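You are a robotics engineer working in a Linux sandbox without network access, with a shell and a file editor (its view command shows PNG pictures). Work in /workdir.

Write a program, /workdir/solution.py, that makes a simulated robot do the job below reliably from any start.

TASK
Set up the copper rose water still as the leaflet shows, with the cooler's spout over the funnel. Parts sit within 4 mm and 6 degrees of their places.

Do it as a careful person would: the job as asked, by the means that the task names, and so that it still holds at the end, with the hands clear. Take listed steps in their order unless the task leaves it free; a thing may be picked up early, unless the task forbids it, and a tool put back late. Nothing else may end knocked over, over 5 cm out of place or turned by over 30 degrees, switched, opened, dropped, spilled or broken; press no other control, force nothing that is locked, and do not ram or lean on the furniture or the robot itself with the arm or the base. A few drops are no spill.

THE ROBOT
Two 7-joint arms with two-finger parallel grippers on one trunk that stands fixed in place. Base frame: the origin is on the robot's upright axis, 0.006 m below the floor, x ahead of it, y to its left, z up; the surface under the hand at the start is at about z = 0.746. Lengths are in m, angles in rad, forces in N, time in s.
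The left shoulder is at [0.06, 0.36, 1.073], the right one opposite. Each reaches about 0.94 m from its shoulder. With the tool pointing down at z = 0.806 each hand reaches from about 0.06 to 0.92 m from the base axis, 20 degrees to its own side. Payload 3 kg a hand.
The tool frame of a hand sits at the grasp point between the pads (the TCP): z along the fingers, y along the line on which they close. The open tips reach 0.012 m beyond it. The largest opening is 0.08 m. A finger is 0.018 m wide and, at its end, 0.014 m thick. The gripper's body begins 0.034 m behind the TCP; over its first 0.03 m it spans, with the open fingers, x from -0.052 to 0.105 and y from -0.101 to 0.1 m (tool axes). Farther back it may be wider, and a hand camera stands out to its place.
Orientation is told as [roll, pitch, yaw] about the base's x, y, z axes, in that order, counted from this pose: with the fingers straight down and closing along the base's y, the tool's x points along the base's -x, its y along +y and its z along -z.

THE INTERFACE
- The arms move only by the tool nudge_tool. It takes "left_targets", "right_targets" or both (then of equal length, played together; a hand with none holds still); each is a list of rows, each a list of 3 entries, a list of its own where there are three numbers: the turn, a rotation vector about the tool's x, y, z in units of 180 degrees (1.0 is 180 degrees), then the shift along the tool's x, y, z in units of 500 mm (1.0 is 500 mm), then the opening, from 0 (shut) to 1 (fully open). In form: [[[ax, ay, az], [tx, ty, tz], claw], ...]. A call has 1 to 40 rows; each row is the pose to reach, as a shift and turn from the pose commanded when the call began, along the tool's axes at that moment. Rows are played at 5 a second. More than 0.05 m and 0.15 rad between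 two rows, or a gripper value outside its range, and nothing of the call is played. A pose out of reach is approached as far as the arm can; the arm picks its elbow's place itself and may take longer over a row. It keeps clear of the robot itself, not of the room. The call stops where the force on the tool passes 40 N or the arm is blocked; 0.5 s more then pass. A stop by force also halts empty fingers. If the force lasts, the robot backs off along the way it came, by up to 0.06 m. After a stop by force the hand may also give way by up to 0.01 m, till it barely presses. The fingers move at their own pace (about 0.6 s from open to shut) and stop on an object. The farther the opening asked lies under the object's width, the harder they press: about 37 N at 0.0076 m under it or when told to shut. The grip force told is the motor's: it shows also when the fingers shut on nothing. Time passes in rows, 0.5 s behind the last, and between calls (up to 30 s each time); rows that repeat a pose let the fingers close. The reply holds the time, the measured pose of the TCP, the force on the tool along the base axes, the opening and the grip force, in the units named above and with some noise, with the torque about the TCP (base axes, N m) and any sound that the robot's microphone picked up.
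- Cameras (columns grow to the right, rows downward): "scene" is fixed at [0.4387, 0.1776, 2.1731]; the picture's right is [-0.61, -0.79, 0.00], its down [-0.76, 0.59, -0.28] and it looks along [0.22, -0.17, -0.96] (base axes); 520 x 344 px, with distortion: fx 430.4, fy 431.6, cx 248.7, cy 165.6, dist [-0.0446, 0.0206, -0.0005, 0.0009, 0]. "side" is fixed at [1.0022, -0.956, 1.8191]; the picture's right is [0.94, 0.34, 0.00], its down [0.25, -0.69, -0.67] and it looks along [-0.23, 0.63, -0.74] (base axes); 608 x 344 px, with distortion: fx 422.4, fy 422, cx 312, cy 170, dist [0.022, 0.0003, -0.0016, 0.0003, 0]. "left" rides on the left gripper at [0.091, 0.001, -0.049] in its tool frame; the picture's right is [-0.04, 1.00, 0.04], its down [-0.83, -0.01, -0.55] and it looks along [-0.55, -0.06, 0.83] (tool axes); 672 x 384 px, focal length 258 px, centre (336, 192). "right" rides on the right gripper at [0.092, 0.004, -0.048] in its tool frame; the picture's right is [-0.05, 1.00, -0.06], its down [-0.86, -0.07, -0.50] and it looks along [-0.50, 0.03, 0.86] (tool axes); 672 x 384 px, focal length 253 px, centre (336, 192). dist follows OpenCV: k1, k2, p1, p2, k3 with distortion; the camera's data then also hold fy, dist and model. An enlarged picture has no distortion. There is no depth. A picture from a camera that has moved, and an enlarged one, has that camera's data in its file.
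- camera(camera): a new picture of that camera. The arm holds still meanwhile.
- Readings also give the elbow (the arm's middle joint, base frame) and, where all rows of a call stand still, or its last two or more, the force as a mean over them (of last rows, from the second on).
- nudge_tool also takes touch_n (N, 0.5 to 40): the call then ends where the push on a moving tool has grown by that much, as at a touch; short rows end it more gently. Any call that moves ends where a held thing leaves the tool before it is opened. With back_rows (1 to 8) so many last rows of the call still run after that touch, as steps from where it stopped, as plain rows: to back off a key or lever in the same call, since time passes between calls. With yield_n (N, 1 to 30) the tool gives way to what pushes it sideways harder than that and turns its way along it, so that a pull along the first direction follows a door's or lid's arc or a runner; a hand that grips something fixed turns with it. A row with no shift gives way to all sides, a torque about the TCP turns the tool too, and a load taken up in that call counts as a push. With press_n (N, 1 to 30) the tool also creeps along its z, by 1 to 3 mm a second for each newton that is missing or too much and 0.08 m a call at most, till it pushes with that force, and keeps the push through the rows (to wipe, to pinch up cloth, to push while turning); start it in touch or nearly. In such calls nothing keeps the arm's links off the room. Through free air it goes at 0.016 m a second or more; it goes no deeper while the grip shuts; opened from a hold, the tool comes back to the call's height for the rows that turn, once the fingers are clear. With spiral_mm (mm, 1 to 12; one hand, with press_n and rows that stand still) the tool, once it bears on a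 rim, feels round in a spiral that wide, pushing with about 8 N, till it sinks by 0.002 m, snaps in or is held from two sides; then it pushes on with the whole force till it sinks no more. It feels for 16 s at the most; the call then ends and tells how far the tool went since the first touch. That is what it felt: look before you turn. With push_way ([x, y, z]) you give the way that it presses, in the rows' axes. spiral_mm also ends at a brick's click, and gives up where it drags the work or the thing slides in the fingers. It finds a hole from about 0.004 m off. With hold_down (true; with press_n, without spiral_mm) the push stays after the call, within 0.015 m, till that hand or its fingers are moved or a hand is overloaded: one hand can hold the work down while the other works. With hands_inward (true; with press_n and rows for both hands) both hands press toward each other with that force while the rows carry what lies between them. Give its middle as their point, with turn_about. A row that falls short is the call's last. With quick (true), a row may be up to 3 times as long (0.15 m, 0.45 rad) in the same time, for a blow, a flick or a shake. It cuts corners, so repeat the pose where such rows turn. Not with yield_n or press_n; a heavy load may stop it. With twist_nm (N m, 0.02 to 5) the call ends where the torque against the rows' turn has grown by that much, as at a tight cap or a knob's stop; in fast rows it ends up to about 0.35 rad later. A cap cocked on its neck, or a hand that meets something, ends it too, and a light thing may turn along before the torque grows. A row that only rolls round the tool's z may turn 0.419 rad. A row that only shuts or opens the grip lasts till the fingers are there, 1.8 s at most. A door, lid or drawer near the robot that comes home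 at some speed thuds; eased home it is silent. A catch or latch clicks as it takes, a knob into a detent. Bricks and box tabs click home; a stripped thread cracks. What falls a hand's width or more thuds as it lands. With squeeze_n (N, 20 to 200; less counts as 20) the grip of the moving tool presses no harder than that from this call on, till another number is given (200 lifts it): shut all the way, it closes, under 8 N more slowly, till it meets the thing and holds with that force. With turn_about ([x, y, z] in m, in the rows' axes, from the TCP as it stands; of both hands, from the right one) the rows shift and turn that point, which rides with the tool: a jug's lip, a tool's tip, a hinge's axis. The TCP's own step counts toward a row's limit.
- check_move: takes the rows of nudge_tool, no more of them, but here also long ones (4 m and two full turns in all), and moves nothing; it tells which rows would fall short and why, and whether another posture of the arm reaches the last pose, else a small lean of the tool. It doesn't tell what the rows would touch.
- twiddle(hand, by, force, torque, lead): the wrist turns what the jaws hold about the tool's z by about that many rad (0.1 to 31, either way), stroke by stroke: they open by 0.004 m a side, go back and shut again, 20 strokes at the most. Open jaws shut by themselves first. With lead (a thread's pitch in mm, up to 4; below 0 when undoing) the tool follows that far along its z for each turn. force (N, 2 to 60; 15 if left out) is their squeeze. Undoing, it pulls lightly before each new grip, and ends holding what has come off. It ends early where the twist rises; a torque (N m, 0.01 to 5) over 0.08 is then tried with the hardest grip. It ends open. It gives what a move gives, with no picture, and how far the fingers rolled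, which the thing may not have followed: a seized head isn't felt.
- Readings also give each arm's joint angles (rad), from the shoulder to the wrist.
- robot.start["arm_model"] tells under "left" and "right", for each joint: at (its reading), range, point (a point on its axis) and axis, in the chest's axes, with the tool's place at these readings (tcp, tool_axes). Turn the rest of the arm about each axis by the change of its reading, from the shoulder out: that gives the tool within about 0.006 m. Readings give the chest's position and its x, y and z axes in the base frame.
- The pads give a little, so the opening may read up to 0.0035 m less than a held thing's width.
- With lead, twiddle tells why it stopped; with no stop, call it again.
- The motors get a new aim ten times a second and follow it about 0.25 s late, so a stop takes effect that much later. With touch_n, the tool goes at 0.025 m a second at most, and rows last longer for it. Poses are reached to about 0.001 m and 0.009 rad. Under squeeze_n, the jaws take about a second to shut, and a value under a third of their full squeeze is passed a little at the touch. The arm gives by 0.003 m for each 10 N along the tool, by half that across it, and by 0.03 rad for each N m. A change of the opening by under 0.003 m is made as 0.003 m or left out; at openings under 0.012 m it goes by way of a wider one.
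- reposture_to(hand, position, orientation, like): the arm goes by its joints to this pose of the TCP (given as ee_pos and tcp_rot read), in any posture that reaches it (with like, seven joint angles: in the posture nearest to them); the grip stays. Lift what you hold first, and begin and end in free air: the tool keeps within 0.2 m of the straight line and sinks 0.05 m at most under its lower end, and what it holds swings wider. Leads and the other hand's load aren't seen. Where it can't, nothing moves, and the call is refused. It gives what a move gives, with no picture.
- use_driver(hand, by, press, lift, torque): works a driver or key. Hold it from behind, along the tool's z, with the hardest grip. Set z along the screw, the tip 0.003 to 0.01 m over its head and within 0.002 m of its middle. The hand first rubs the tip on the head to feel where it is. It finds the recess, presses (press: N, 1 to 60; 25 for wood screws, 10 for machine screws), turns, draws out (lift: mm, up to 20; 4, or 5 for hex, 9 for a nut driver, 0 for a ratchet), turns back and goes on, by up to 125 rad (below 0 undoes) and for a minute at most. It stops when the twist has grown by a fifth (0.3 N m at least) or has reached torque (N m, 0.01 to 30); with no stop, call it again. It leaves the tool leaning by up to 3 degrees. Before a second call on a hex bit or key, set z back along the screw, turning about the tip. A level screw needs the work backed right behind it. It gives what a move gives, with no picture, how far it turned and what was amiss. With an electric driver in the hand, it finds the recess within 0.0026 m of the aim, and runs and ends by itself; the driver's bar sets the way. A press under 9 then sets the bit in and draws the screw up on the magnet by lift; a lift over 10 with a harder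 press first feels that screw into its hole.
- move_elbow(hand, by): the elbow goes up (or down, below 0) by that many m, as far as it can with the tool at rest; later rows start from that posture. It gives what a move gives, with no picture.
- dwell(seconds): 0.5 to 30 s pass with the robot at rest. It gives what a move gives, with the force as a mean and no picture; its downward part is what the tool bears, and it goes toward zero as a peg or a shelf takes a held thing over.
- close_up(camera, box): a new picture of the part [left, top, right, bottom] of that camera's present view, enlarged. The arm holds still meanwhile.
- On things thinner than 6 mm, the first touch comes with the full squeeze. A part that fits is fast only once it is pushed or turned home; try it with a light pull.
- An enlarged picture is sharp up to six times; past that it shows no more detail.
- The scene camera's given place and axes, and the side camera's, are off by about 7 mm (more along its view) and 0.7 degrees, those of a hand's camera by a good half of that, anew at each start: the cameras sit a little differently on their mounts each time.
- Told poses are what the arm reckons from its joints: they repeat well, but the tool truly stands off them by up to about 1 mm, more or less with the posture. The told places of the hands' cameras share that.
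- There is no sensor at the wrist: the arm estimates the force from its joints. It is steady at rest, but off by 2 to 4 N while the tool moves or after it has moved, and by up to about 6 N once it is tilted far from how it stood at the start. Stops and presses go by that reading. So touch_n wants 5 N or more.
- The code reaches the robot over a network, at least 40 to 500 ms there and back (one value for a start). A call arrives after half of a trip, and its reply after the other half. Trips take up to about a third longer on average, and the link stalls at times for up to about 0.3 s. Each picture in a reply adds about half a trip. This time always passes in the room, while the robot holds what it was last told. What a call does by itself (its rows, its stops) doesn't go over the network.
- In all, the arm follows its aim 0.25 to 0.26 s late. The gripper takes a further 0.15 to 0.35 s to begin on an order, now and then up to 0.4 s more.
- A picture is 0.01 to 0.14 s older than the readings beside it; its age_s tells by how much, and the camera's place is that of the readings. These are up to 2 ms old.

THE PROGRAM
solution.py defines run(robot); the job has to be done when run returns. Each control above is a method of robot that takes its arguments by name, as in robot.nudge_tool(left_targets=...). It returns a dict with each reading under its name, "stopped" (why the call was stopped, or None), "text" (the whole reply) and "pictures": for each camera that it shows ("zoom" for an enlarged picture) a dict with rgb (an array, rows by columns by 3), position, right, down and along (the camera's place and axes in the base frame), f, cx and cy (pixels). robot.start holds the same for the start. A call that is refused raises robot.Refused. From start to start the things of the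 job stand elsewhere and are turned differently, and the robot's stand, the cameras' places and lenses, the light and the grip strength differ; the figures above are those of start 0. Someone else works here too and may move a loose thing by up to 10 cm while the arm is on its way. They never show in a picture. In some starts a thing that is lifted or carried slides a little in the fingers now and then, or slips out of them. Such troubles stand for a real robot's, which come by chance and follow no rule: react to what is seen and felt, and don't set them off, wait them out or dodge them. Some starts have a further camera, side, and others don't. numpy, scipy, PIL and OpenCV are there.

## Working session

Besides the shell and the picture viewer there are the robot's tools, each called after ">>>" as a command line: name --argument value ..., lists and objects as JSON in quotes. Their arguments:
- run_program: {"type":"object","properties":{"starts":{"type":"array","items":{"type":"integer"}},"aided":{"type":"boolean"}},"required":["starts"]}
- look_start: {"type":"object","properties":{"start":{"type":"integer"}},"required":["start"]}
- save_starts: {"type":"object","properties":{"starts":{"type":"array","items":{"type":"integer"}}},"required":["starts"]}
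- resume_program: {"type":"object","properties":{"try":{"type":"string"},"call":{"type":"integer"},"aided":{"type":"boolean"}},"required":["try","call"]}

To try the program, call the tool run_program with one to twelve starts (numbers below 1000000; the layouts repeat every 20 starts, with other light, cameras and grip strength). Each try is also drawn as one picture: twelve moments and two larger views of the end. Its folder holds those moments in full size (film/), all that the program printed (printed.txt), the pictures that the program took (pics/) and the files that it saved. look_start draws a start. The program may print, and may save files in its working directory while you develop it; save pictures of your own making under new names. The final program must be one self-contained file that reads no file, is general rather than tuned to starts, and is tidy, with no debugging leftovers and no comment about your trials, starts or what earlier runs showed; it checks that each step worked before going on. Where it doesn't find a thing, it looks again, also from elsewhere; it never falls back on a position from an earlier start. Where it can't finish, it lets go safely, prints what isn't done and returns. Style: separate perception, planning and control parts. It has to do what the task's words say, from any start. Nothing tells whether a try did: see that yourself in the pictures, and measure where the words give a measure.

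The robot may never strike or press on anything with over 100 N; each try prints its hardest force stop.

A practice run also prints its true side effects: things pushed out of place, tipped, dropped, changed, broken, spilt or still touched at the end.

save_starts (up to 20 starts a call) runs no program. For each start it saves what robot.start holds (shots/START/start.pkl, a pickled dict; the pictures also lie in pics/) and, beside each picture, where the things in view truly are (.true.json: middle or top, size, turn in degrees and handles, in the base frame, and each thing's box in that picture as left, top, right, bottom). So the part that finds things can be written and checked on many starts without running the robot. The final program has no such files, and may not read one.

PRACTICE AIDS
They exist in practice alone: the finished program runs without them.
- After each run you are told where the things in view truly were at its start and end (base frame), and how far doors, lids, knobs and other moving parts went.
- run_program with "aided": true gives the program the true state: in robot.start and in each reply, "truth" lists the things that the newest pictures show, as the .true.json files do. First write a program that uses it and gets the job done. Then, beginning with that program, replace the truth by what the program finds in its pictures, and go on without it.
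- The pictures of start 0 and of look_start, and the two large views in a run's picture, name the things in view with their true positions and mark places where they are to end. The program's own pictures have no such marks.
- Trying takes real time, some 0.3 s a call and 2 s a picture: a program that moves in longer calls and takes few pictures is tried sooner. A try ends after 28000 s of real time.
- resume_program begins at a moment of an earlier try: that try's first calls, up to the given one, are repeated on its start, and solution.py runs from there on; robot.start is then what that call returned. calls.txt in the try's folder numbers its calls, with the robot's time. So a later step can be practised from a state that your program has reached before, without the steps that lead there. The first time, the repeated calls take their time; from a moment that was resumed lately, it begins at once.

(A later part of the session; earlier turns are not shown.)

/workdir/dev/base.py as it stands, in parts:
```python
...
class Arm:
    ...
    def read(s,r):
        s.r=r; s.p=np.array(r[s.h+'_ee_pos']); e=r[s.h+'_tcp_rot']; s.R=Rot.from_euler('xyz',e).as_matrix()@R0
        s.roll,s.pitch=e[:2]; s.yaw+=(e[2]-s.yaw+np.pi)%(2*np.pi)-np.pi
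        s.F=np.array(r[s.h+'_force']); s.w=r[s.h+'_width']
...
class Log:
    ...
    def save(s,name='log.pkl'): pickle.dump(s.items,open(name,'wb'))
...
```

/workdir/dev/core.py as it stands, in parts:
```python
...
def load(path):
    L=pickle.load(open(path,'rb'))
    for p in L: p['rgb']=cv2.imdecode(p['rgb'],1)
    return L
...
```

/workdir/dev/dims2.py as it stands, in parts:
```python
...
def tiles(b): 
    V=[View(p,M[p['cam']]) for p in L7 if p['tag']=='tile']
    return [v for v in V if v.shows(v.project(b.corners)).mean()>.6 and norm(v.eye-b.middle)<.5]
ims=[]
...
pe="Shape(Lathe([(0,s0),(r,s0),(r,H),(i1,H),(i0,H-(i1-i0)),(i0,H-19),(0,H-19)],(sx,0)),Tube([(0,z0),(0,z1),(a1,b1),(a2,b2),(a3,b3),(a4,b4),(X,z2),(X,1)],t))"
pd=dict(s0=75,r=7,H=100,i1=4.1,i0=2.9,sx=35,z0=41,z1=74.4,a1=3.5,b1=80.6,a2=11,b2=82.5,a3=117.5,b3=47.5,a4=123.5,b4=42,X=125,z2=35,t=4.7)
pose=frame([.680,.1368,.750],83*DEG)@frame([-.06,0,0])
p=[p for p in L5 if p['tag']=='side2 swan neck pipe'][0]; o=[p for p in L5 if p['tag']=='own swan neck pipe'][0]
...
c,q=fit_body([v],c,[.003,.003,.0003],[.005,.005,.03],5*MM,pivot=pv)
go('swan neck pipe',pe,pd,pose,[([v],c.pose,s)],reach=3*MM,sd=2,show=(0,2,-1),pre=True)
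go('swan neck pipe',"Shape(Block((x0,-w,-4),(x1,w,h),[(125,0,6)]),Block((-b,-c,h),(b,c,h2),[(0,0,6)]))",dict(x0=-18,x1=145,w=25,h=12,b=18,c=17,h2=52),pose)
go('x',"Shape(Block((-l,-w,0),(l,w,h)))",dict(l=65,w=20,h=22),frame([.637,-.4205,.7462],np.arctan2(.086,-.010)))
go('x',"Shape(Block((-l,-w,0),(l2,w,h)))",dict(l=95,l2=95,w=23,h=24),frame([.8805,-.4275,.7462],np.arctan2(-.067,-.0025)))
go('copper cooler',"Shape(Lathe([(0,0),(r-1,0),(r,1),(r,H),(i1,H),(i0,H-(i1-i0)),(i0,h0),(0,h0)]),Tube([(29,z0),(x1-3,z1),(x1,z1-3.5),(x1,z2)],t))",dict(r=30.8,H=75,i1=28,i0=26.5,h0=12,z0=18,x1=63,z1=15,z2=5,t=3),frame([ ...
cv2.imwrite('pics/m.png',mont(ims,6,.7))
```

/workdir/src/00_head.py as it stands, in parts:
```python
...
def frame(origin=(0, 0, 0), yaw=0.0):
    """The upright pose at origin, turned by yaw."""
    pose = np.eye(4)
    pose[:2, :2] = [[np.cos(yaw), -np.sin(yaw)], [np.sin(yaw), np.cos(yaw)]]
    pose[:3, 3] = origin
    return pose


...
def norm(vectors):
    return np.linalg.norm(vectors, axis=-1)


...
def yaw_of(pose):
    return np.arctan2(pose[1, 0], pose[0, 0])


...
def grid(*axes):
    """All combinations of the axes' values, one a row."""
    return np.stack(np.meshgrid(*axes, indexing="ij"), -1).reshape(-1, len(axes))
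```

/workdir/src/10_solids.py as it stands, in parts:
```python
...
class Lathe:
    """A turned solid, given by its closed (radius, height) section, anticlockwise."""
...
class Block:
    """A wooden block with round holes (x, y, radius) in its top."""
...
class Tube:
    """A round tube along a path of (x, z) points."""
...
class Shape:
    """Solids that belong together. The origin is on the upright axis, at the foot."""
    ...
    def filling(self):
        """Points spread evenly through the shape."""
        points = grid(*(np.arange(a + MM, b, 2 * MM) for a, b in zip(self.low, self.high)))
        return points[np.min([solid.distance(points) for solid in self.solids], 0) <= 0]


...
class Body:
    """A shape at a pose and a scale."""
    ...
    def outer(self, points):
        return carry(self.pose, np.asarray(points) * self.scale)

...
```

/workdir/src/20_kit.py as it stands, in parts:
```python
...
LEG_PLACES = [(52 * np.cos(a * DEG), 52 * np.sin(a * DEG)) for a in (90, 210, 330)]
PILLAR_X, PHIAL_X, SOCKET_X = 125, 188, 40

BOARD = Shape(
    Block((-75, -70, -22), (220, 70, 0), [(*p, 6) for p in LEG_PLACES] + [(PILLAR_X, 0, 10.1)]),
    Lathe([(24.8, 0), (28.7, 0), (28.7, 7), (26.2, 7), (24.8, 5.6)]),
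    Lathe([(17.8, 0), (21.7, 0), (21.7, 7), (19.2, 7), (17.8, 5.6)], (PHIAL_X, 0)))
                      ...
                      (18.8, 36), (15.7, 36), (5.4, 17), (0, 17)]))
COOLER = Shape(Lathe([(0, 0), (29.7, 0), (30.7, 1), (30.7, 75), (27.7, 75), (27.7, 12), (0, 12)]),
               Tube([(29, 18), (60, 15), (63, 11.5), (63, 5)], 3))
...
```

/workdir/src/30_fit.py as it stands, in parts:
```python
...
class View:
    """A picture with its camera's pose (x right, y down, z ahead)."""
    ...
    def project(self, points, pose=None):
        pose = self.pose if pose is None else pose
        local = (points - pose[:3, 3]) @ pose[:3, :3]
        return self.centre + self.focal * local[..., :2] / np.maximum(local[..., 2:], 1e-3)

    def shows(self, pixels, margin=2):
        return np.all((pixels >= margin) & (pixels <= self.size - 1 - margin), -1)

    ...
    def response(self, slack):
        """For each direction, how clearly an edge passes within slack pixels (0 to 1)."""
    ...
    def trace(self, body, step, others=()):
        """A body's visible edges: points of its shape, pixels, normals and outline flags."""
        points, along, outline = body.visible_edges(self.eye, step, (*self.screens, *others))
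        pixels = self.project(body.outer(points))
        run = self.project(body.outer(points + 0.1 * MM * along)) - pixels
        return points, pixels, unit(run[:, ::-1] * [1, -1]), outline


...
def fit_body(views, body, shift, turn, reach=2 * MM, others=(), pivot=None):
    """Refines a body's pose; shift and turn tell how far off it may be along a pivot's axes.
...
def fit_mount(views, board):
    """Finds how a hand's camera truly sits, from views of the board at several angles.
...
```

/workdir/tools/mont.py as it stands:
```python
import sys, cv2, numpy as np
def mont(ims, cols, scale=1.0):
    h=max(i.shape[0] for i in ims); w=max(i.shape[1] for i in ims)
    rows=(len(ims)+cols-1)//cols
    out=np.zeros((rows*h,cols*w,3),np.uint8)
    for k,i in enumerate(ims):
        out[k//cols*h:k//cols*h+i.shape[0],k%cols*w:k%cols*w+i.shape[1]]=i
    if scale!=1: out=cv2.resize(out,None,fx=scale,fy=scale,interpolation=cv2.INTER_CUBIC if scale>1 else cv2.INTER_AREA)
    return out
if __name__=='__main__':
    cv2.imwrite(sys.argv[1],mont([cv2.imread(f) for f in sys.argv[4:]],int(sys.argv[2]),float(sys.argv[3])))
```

View /workdir/pics/m.png

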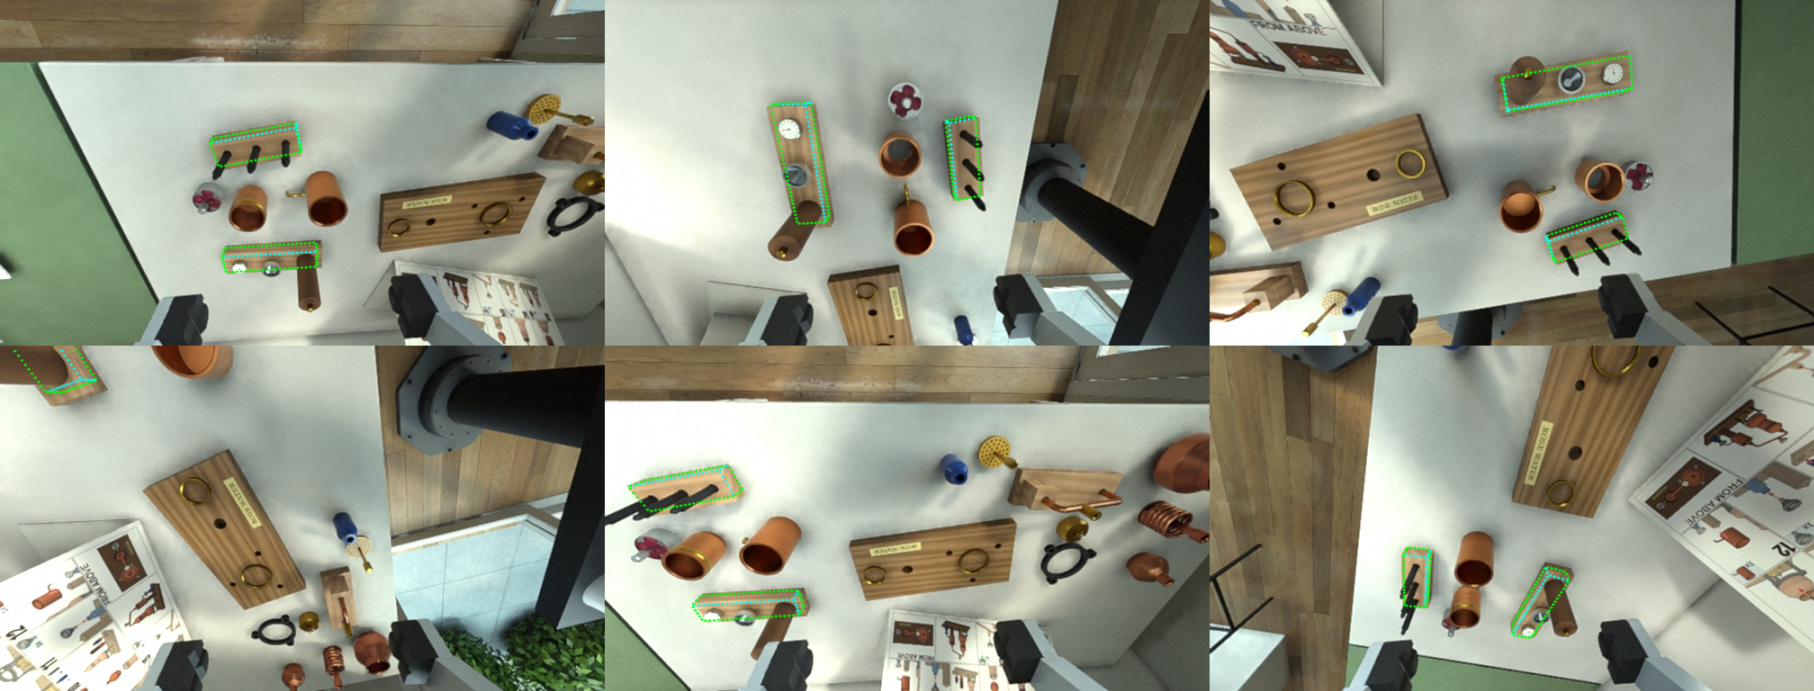

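```bash
cd /workdir; sed -i "s/v.shows(v.project(b.corners)).mean()>.6/v.shows(v.project(b.corners)).mean()>.3/; s/if p\['tag'\]=='tile'/if p['tag'] in('tile','full')/; s/dict(l=95,l2=95,w=23,h=24)/dict(l=102,l2=97,w=25,h=24)/; s/dict(l=65,w=20,h=22)/dict(l=67,w=22,h=22)/; s/sx=35/sx=34/; s/x0=-18,x1=145,w=25,h=12,b=18,c=17,h2=52/x0=-20,x1=146,w=25,h=14,b=17,c=17,h2=54/" dev/dims2.py; python dev/dims2.py 2>&1 | tail
cat > dev/cal2.py <<'E'
from core import *
import json
from scipy.optimize import least_squares
def board_guess(V):
    best=None
    for v in V[:0]: pass
    G=grid(np.arange(.74,.92,.005),np.arange(-.1,.25,.005),[0]); out=[]
    for yaw in np.arange(-115,-64,3)*DEG:
        for z in(.755,.765):
            b=Body(BOARD,frame([.82,.03,z],yaw),.96); s=np.zeros(len(G))
            for v in V:
                P,_,n,o=v.trace(b,.008); P=b.outer(P[o])-[.82,.03,0]; k=np.round(np.arctan2(n[o,1],n[o,0])/np.pi*12).astype(int)%12
                px=v.project(G[:,None]+P); ok=v.shows(px); px=np.where(ok[...,None],px+.5,0).astype(int)
                s+=(v.response(2)[k,px[...,1],px[...,0]]*ok).mean(1,dtype=float)
            out.append((s.max(),*G[s.argmax(),:2],z,yaw))
    b=max(out); return Body(BOARD,frame(b[1:4],b[4]),.96)
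if __name__=='__main__':
  B={}
  for st in range(10):
    L=load(f'runs/007_start{st}/log.pkl'); T={t['name']:t for t in json.load(open(f'shots/{st}/pics/000_side.true.json'))['things']}
    b0=board_guess([View(p) for p in L if p['tag']=='full'][4::6])
    print(st,'true scale',round(T['swan neck pipe']['size'][0]/.137,3),'table',T['copper boiler']['foot_top_z'][0])
    for h in('left','right'):
        V=[View(p) for p in L if p['tag']=='cal' and p['cam']==h]
        M,b,q=fit_mount(V,b0); R=[]
        for v in V:
            v.pose=v.told@M; c,_=fit_body([v],b,[.003]*3,[.01]*3,2*MM,pivot=frame(b.middle))
            R.append(np.r_[(c.middle-b.middle)*1e3,Rotation.from_matrix(c.pose[:3,:3]@b.pose[:3,:3].T).as_rotvec()*1e3])
        print('  ',h[0],M[:3,3]*1e3,Rotation.from_matrix(M[:3,:3]).as_rotvec()*1e3,b.origin*1e3-[0,0,22*b.scale],round(yaw_of(b.pose)/DEG,2),round(b.scale,4),round(q,2),np.mean(R,0)[3:].round(1),np.std(R,0).round(1))
        B[st,h]=(M,b.pose,b.scale)
  pickle.dump(B,open('dev/boards.pkl','wb'))
E
time python dev/cal2.py
```

```text
[0.41 0.47 1.53] 1.508495928602647
swan neck pipe s0=74.8 r=6.2 H=99.6 i1=4.1 i0=3.5 sx=32.6 z0=41.0? z1=74.7? a1=4.2? b1=80.1? a2=10.6? b2=81.7 a3=117.3? b3=48.0 a4=123.4 b4=40.5? X=124.1 z2=35.4? t=4.7 0.7261900966490981
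swan neck pipe x0=-22.5 x1=147.6 w=25.1 h=13.7 b=16.9 c=16.8 h2=53.8 0.5219920733414272
x l=64.6 w=22.4 h=24.9 0.6026650789639916
x l=106.4 l2=92.8 w=29.8 h=22.7 0.7831486937503364
[ 0.34  0.81 -0.49] 0.10532202907815048
copper cooler r=30.5 H=75.2 i1=27.8 i0=26.6 h0=17.2 z0=21.0 x1=62.1 z1=17.7 z2=5.0? t=2.9 0.7783776463390361
0 true scale 0.956 table 0.746
   l [ 0.07 -0.02  1.14] [-4.01 -0.76  3.76] [805.11  -1.04 745.05] -85.79 0.9586 0.91 [ 1.  -0.1  0.4] [0.2 0.2 0.4 0.7 0.6 0.8]
   r [ 0.12 -3.46  0.27] [ 3.76 -3.92  4.4 ] [803.88  -1.26 745.7 ] -85.81 0.9568 0.89 [3.4 1.7 1.6] [0.2 0.3 0.4 1.2 1.1 0.6]
1 true scale 1.0 table 0.744
   l [ 2.2  -0.19 -2.  ] [ 2.91 -1.1  -1.44] [825.66 -62.1  743.13] -107.09 0.9949 0.93 [ 0.   1.2 -0.1] [0.1 0.3 0.2 0.8 1.8 0.5]
   r [-2.03  2.66 -2.54] [ 4.7  -0.73 10.3 ] [824.54 -62.01 743.42] -107.06 0.9954 0.9 [0.3 3.1 0.3] [0.1 0.3 0.3 1.6 1.5 0.7]
2 true scale 0.964 table 0.744
   l [-0.63  0.24 -6.59] [-1.13 -1.07  1.73] [825.85 -46.17 742.48] -96.65 0.9621 0.9 [-1.   2.5 -0.9] [0.1 0.1 0.1 0.8 1.1 0.8]
   r [ 2.8  -0.26 -8.01] [-3.75  1.38 -1.64] [825.81 -45.94 742.79] -96.55 0.9638 0.92 [-0.3  2.3  0.2] [0.1 0.2 0.3 1.7 0.7 0.6]
3 true scale 0.927 table 0.734
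   l [-4.36 -1.21  1.13] [ 1.29  1.1  -0.48] [824.98   6.3  735.04] -104.03 0.9265 0.91 [-1.2 -1.1 -0.5] [0.1 0.3 0.2 0.6 0.8 0.5]
   r [ 3.99 -3.52 -3.16] [-6.85  2.62 -1.2 ] [824.41   5.81 736.11] -104.08 0.9258 0.93 [ 0.6 -0.6  0.1] [0.2 0.2 0.2 0.7 2.  0.4]
4 true scale 0.971 table 0.739
   l [-1.51 -1.01  1.52] [-13.32  -2.13  -2.98] [836.12 -48.26 739.58] -97.22 0.9727 0.93 [ 0.3 -2.   0.3] [0.1 0.2 0.3 0.4 0.6 0.3]
   r [ 2.23  2.12 -0.93] [ 0.54 -0.66 -0.72] [834.94 -47.31 740.28] -97.17 0.9719 0.85 [0.1 1.5 1. ] [0.3 0.5 0.8 3.7 2.  0.9]
5 true scale 0.949 table 0.731
   l [ 0.47 -0.41  1.73] [-2.84 -1.9   5.96] [799.02  -2.22 730.86] -90.9 0.946 0.9 [-1.6  1.7 -0.7] [0.2 0.3 0.3 0.9 1.7 0.6]
   r [ 2.52 -1.83  6.08] [-5.3  -4.92  4.62] [799.11  -2.37 730.44] -90.89 0.9464 0.93 [-0.1  1.1  0.1] [0.1 0.2 0.2 1.  0.6 0.4]
6 true scale 0.978 table 0.735
   l [ 3.55  0.55 13.29] [ 0.08 -3.5  -0.39] [795.58  -4.13 734.99] -83.96 0.9764 0.94 [-0.2  0.   0.1] [0.1 0.2 0.2 0.6 1.1 0.4]
   r [ 1.36 -2.16 -9.99] [-1.44 -2.91  1.52] [795.2   -3.48 735.5 ] -83.9 0.9769 0.93 [0.4 0.9 0.2] [0.1 0.2 0.2 0.7 0.5 0.5]
7 true scale 0.985 table 0.741
   l [ 2.24 -1.46  1.03] [ 0.78 -4.24  7.91] [816.47 139.89 742.76] -83.18 0.9846 0.92 [0.8 1.2 0.1] [0.2 0.1 0.2 0.6 0.9 0.3]
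   r [ 1.62 -1.84  4.62] [ 6.2  -6.91 -5.07] [815.83 141.95 741.76] -82.86 0.9825 0.8 [2.8 2.3 1.8] [0.3 0.4 0.2 1.3 2.9 1.2]
8 true scale 0.927 table 0.744
   l [ 3.66 -1.32  2.89] [-0.68 -8.41  6.4 ] [756.91 -49.52 743.32] -75.63 0.9245 0.88 [ 0.3 -0.6  0.3] [0.1 0.5 0.4 0.5 1.2 0.5]
   r [-4.04 -4.06  3.81] [-1.22 -1.4  -4.05] [756.21 -48.63 743.75] -75.56 0.9234 0.86 [0.9 1.4 0.6] [0.1 0.2 0.2 0.9 1.5 0.8]
9 true scale 0.971 table 0.743
   l [-2.2   1.15  6.8 ] [ 3.05  4.32 -3.36] [803.28 -56.45 743.15] -104.72 0.9659 0.92 [-0.5  0.9 -0.4] [0.1 0.4 0.2 0.7 2.1 0.4]
   r [ 4.13 -2.45 -0.1 ] [-1.17 -4.05  0.63] [802.06 -57.18 743.65] -104.63 0.9667 0.91 [-0.1  1.1 -0.1] [0.1 0.5 0.3 0.4 1.2 0.4]
real	0m44.861s
user	0m42.314s
sys	0m2.725s
```

View /workdir/pics/m.png

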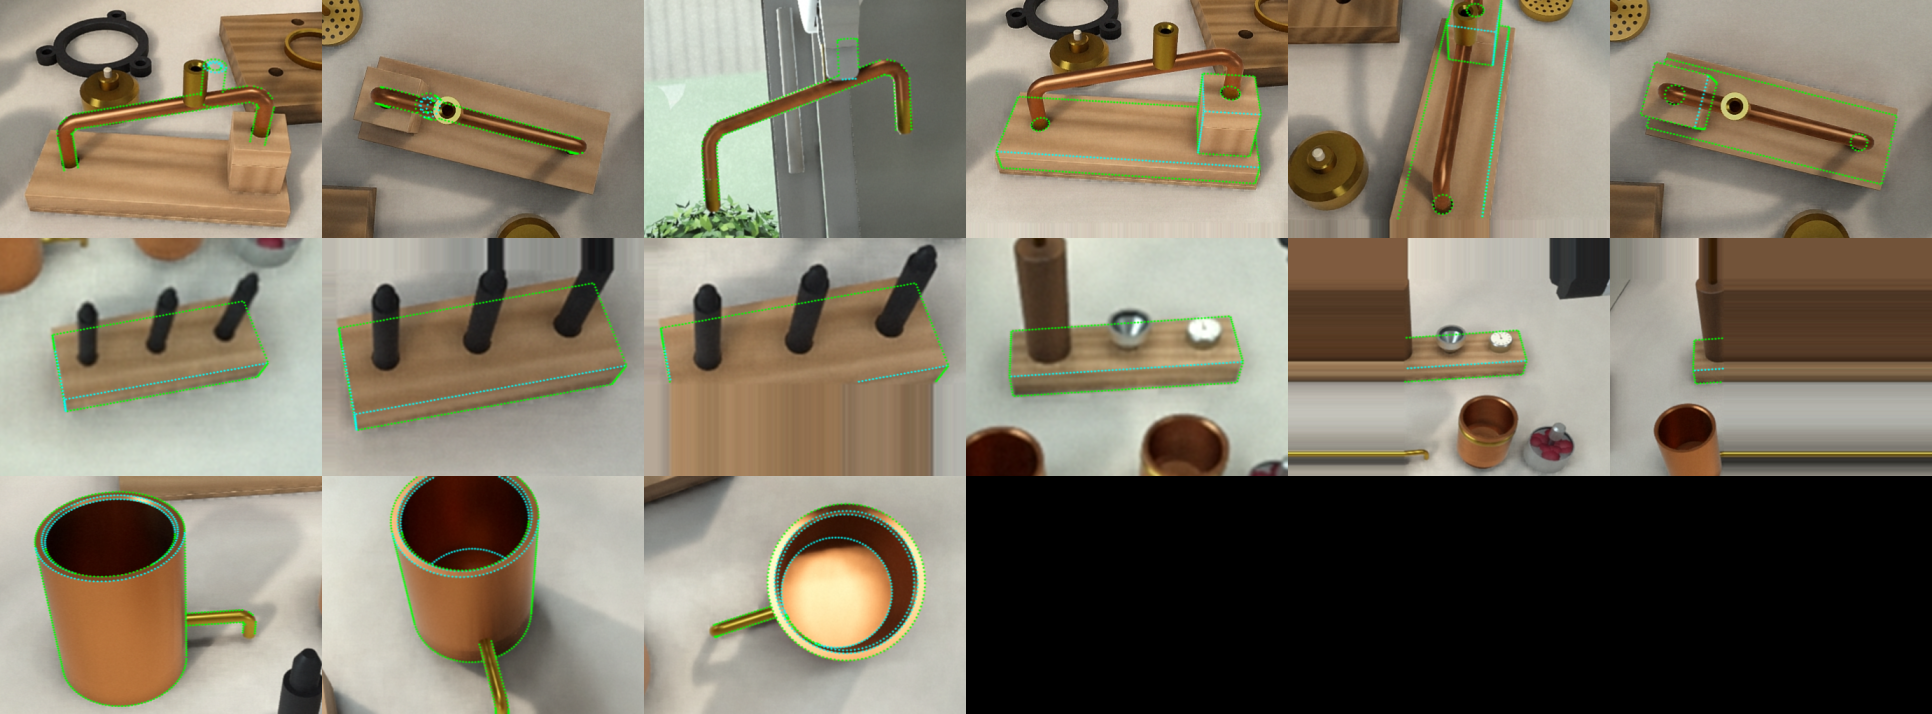

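```bash
cd /workdir; python - <<'E'
import pickle, numpy as np
B=pickle.load(open('dev/boards.pkl','rb'))
for h in('left','right'): np.save(f'dev/M{h}.npy',B[0,h][0])
E
sed -i "s/dict(l=102,l2=97,w=25,h=24)/dict(l=106,l2=94,w=30,h=24)/; s/dict(l=67,w=22,h=22)/dict(l=67,w=25,h=22)/; s/sx=34/sx=44/; s/s0=75,r=7/s0=72,r=7/; s/x0=-20,x1=146,w=25,h=14,b=17,c=17,h2=54/x0=-22.5,x1=147.5,w=30,h=14,b=19,c=20,h2=54/; s/h0=12,z0=18,x1=63,z1=15,z2=5/h0=12,z0=21,x1=62.5,z1=17.7,z2=4/" dev/dims2.py; python dev/dims2.py 2>&1 | tail
```

```text
[ 0.6   0.75 -0.32] 2.1103107084974475
swan neck pipe s0=74.3 r=6.8 H=98.3 i1=4.4 i0=2.9 sx=43.0 z0=41.0? z1=74.3? a1=3.5? b1=80.3? a2=10.7? b2=82.4 a3=116.3? b3=48.5 a4=122.1? b4=42.6? X=123.9 z2=37.1? t=4.7 0.8400491415342524
swan neck pipe x0=-22.4 x1=147.5 w=29.9 h=13.6 b=16.8 c=16.8 h2=54.0 0.7931041057556776
x l=64.8 w=25.0 h=25.0 0.8374127311958459
x l=105.6 l2=94.3 w=30.0 h=22.7 0.8273108720351586
[ 0.2   0.79 -1.18] 0.2074681633919446
copper cooler r=30.7 H=75.7 i1=28.0 i0=26.8 h0=17.3 z0=21.1 x1=62.5 z1=17.7 z2=4.0? t=2.9 0.823200668960752
```

View /workdir/pics/m.png

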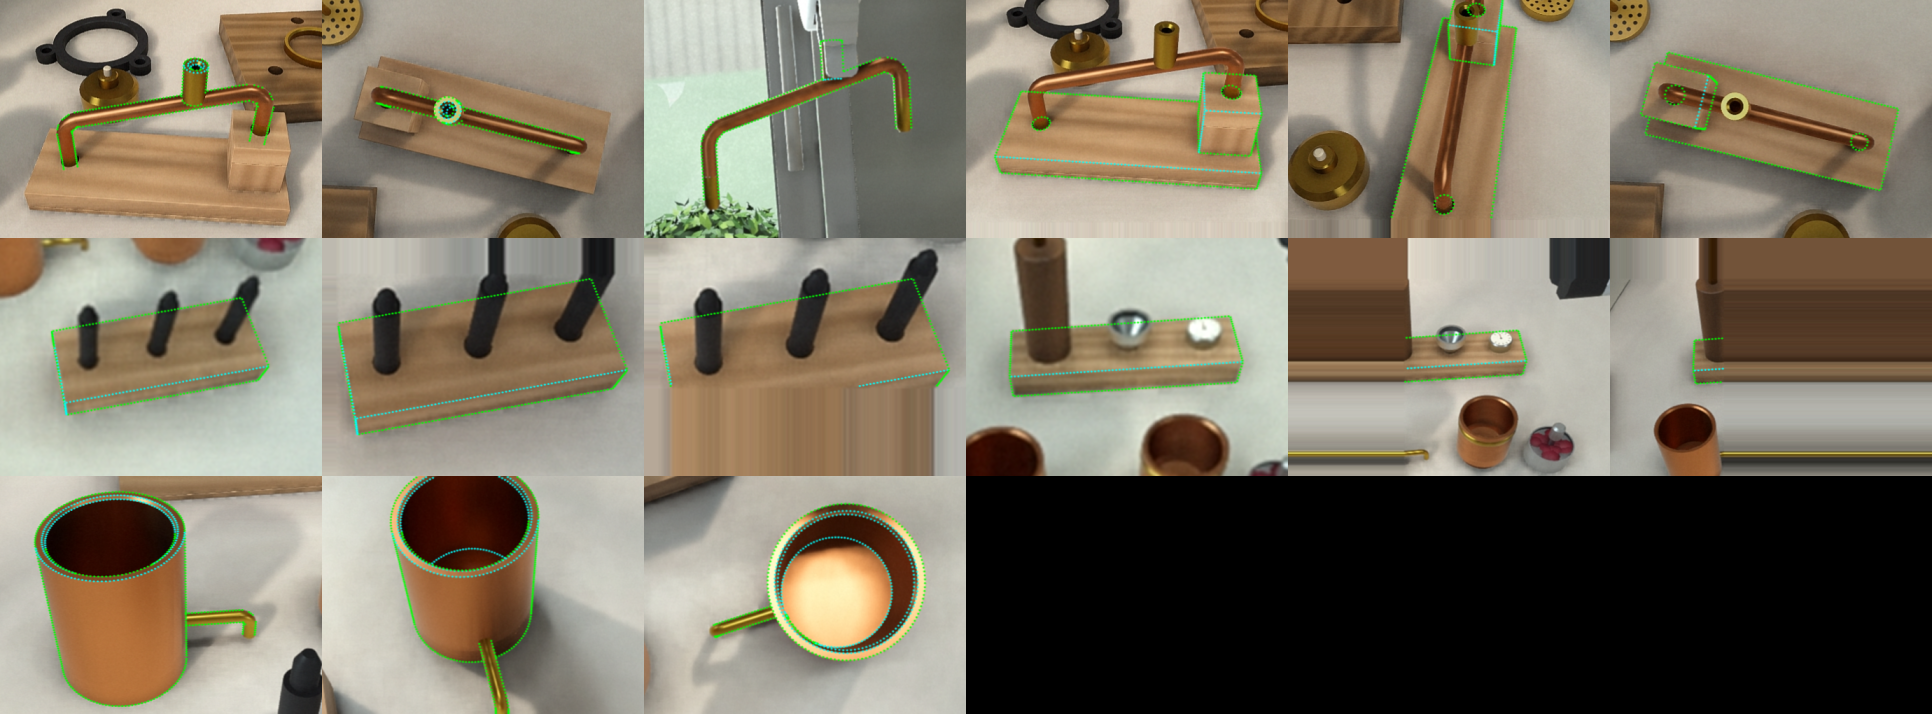

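```bash
cd /workdir; python - <<'E'
s=open('src/20_kit.py').read()
s=s.replace("125, 188, 40","125, 188, 43.6")
a=s.index("COOLER = "); b=s.index("COIL = ")
s=s[:a]+'''COOLER = Shape(Lathe([(0, 0), (29.7, 0), (30.7, 1), (30.7, 75), (28, 75), (26.7, 73.7), (26.7, 14),
                      (0, 14)]),
               Tube([(29, 20.5), (59.5, 17.1), (62.6, 13.6), (62.6, 5)], 2.9))
'''+s[b:]
s+='''PIPE = Shape(Lathe([(0, 73), (6.9, 73), (6.9, 99), (4.4, 99), (2.9, 97.5), (2.9, 80), (0, 80)],
                   (SOCKET_X, 0)),
             Tube([(0, 41), (0, 74.5), (3.5, 80.5), (10.8, 82.6), (117.3, 48.7), (123.1, 42.8),
                   (PILLAR_X, 37), (PILLAR_X, 1)], 4.7))

LEG_RACK = Shape(Block((-65, -25, 0), (65, 25, 25)))
SMALL_PARTS_RACK = Shape(Block((-100, -30, 0), (100, 30, 23.5)))
PIPE_RACK = Shape(Block((-22.5, -30, -4), (147.5, 30, 14)), Block((-17, -17, 14), (17, 17, 54)))
'''
open('src/20_kit.py','w').write(s)
E
cat >> dev/core.py <<'E'
import json
NAMES={'spirit burner':'BURNER','tripod leg':'LEG','tripod ring':'RING','copper boiler':'BOILER','sieve plate':'PLATE','copper column':'COLUMN','petal sieve':'PETALS','copper dome':'DOME','wooden pillar':'PILLAR','blue phial':'PHIAL','small funnel':'FUNNEL','copper cooler':'COOLER','cooling coil':'COIL','swan neck pipe':'PIPE'}
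def true_body(t,s):
    S=globals()[NAMES[t['name']]]
    return Body(S,frame(t['centre'],t['yaw']*DEG)@frame(-(S.low+S.high)/2*s),s)
def truths(st): return json.load(open(f'/workdir/shots/{st%20}/pics/000_side.true.json'))['things']
E
python - <<'E'
import sys; sys.path.insert(0,'dev')
from core import *
import collections
B=pickle.load(open('dev/boards.pkl','rb')); D=collections.defaultdict(list); ims=[]
for st in range(10):
    L=load(f'runs/007_start{st}/log.pkl'); s=B[st,'left'][2]; bp=B[st,'left'][1]; zt=bp[2,3]-.022*s
    v=View(L[0]); g=grid(np.arange(1.2,.86,-.001),np.arange(.3,-.3,-.001)+bp[1,3]-.07); g=np.c_[g,zt+(g[:,0]-.95)*1.0]
    ims.append(cv2.remap(v.rgb[...,::-1],v.project(g).astype(np.float32).reshape(-1,600,2),None,cv2.INTER_LINEAR))
    for p in L:
        if p['tag']!='full': continue
        v=View(p,B[st,p['cam']][0]); T=np.log(v.smooth-25)@View.TONES
        def samp(X):
            px=v.project(X); ok=v.shows(px); px=(px[ok]+.5).astype(int); return T[px[:,1],px[:,0]],ok.mean()
        tb=samp(grid(np.arange(.58,.95,.01),np.arange(-.55,.45,.01),[zt]))[0]; w=np.median(tb,0)
        for n,b in [(t['name'],true_body(t,s)) for t in truths(st)]+[('board',Body(BOARD,bp,s))]:
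            c,f=samp(b.outer(b.shape.filling[::7]))
            if f==1 and norm(b.middle-v.eye)<.45:
                c=c-w; D[n].append(np.median(np.c_[c[:,0],np.hypot(c[:,1],c[:,2]),np.degrees(np.arctan2(c[:,2],c[:,1]))],0))
for n,c in D.items(): print(f'{n:15}',*(np.percentile(np.array(c)[:,k],[2,15,50,85,98]).round(2 if k<2 else 0) for k in range(3)))
cv2.imwrite('pics/m.png',mont(ims[1:],3,1))
E
```

```text
spirit burner   [-1.01 -0.93 -0.74 -0.15  0.27] [0.34 0.9  1.08 1.22 1.29] [65. 68. 70. 74. 86.]
copper boiler   [-0.98 -0.91 -0.85 -0.74 -0.64] [0.9  0.94 1.07 1.15 1.23] [35. 37. 39. 42. 44.]
sieve plate     [-0.84 -0.73 -0.49 -0.27  0.09] [0.2  0.6  0.86 1.   1.15] [59. 65. 71. 75. 77.]
cooling coil    [-1.09 -0.9  -0.73 -0.63 -0.55] [0.78 0.85 0.91 1.02 1.08] [33. 34. 37. 42. 44.]
swan neck pipe  [-0.84 -0.77 -0.66 -0.53 -0.4 ] [0.65 0.82 0.91 1.02 1.13] [41. 42. 44. 52. 56.]
tripod ring     [-1.27 -1.18 -1.06 -0.78 -0.64] [0.06 0.06 0.08 0.1  0.11] [-147. -135. -117.  -77.  -55.]
copper dome     [-0.98 -0.83 -0.75 -0.6  -0.53] [0.84 0.88 0.93 1.03 1.12] [29. 30. 37. 40. 43.]
blue phial      [-1.   -0.9  -0.74 -0.4  -0.3 ] [0.53 0.67 0.73 0.87 1.05] [-128. -126. -122. -117. -115.]
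board           [-0.57 -0.54 -0.43 -0.29 -0.17] [0.37 0.46 0.54 0.6  0.64] [40. 43. 49. 54. 58.]
tripod leg      [-1.55 -1.42 -1.24 -1.   -0.85] [0.08 0.1  0.15 0.25 0.34] [-105.  -30.   30.   47.   54.]
copper column   [-0.97 -0.89 -0.75 -0.58 -0.47] [0.65 0.75 0.87 0.94 1.03] [30. 33. 35. 40. 42.]
petal sieve     [-1.04 -0.71 -0.54 -0.47 -0.25] [0.19 0.24 0.29 0.38 0.47] [-12.  -3.   3.   8.  12.]
copper cooler   [-0.9  -0.83 -0.65 -0.52 -0.35] [0.7  0.81 0.9  0.98 1.11] [28. 33. 39. 42. 44.]
wooden pillar   [-1.23 -1.06 -0.85 -0.57 -0.25] [0.33 0.42 0.55 0.65 0.69] [35. 40. 47. 50. 54.]
small funnel    [-0.65 -0.45 -0.32 -0.16  0.1 ] [0.05 0.08 0.12 0.2  0.42] [-143. -138. -117.  -57.   50.]
```

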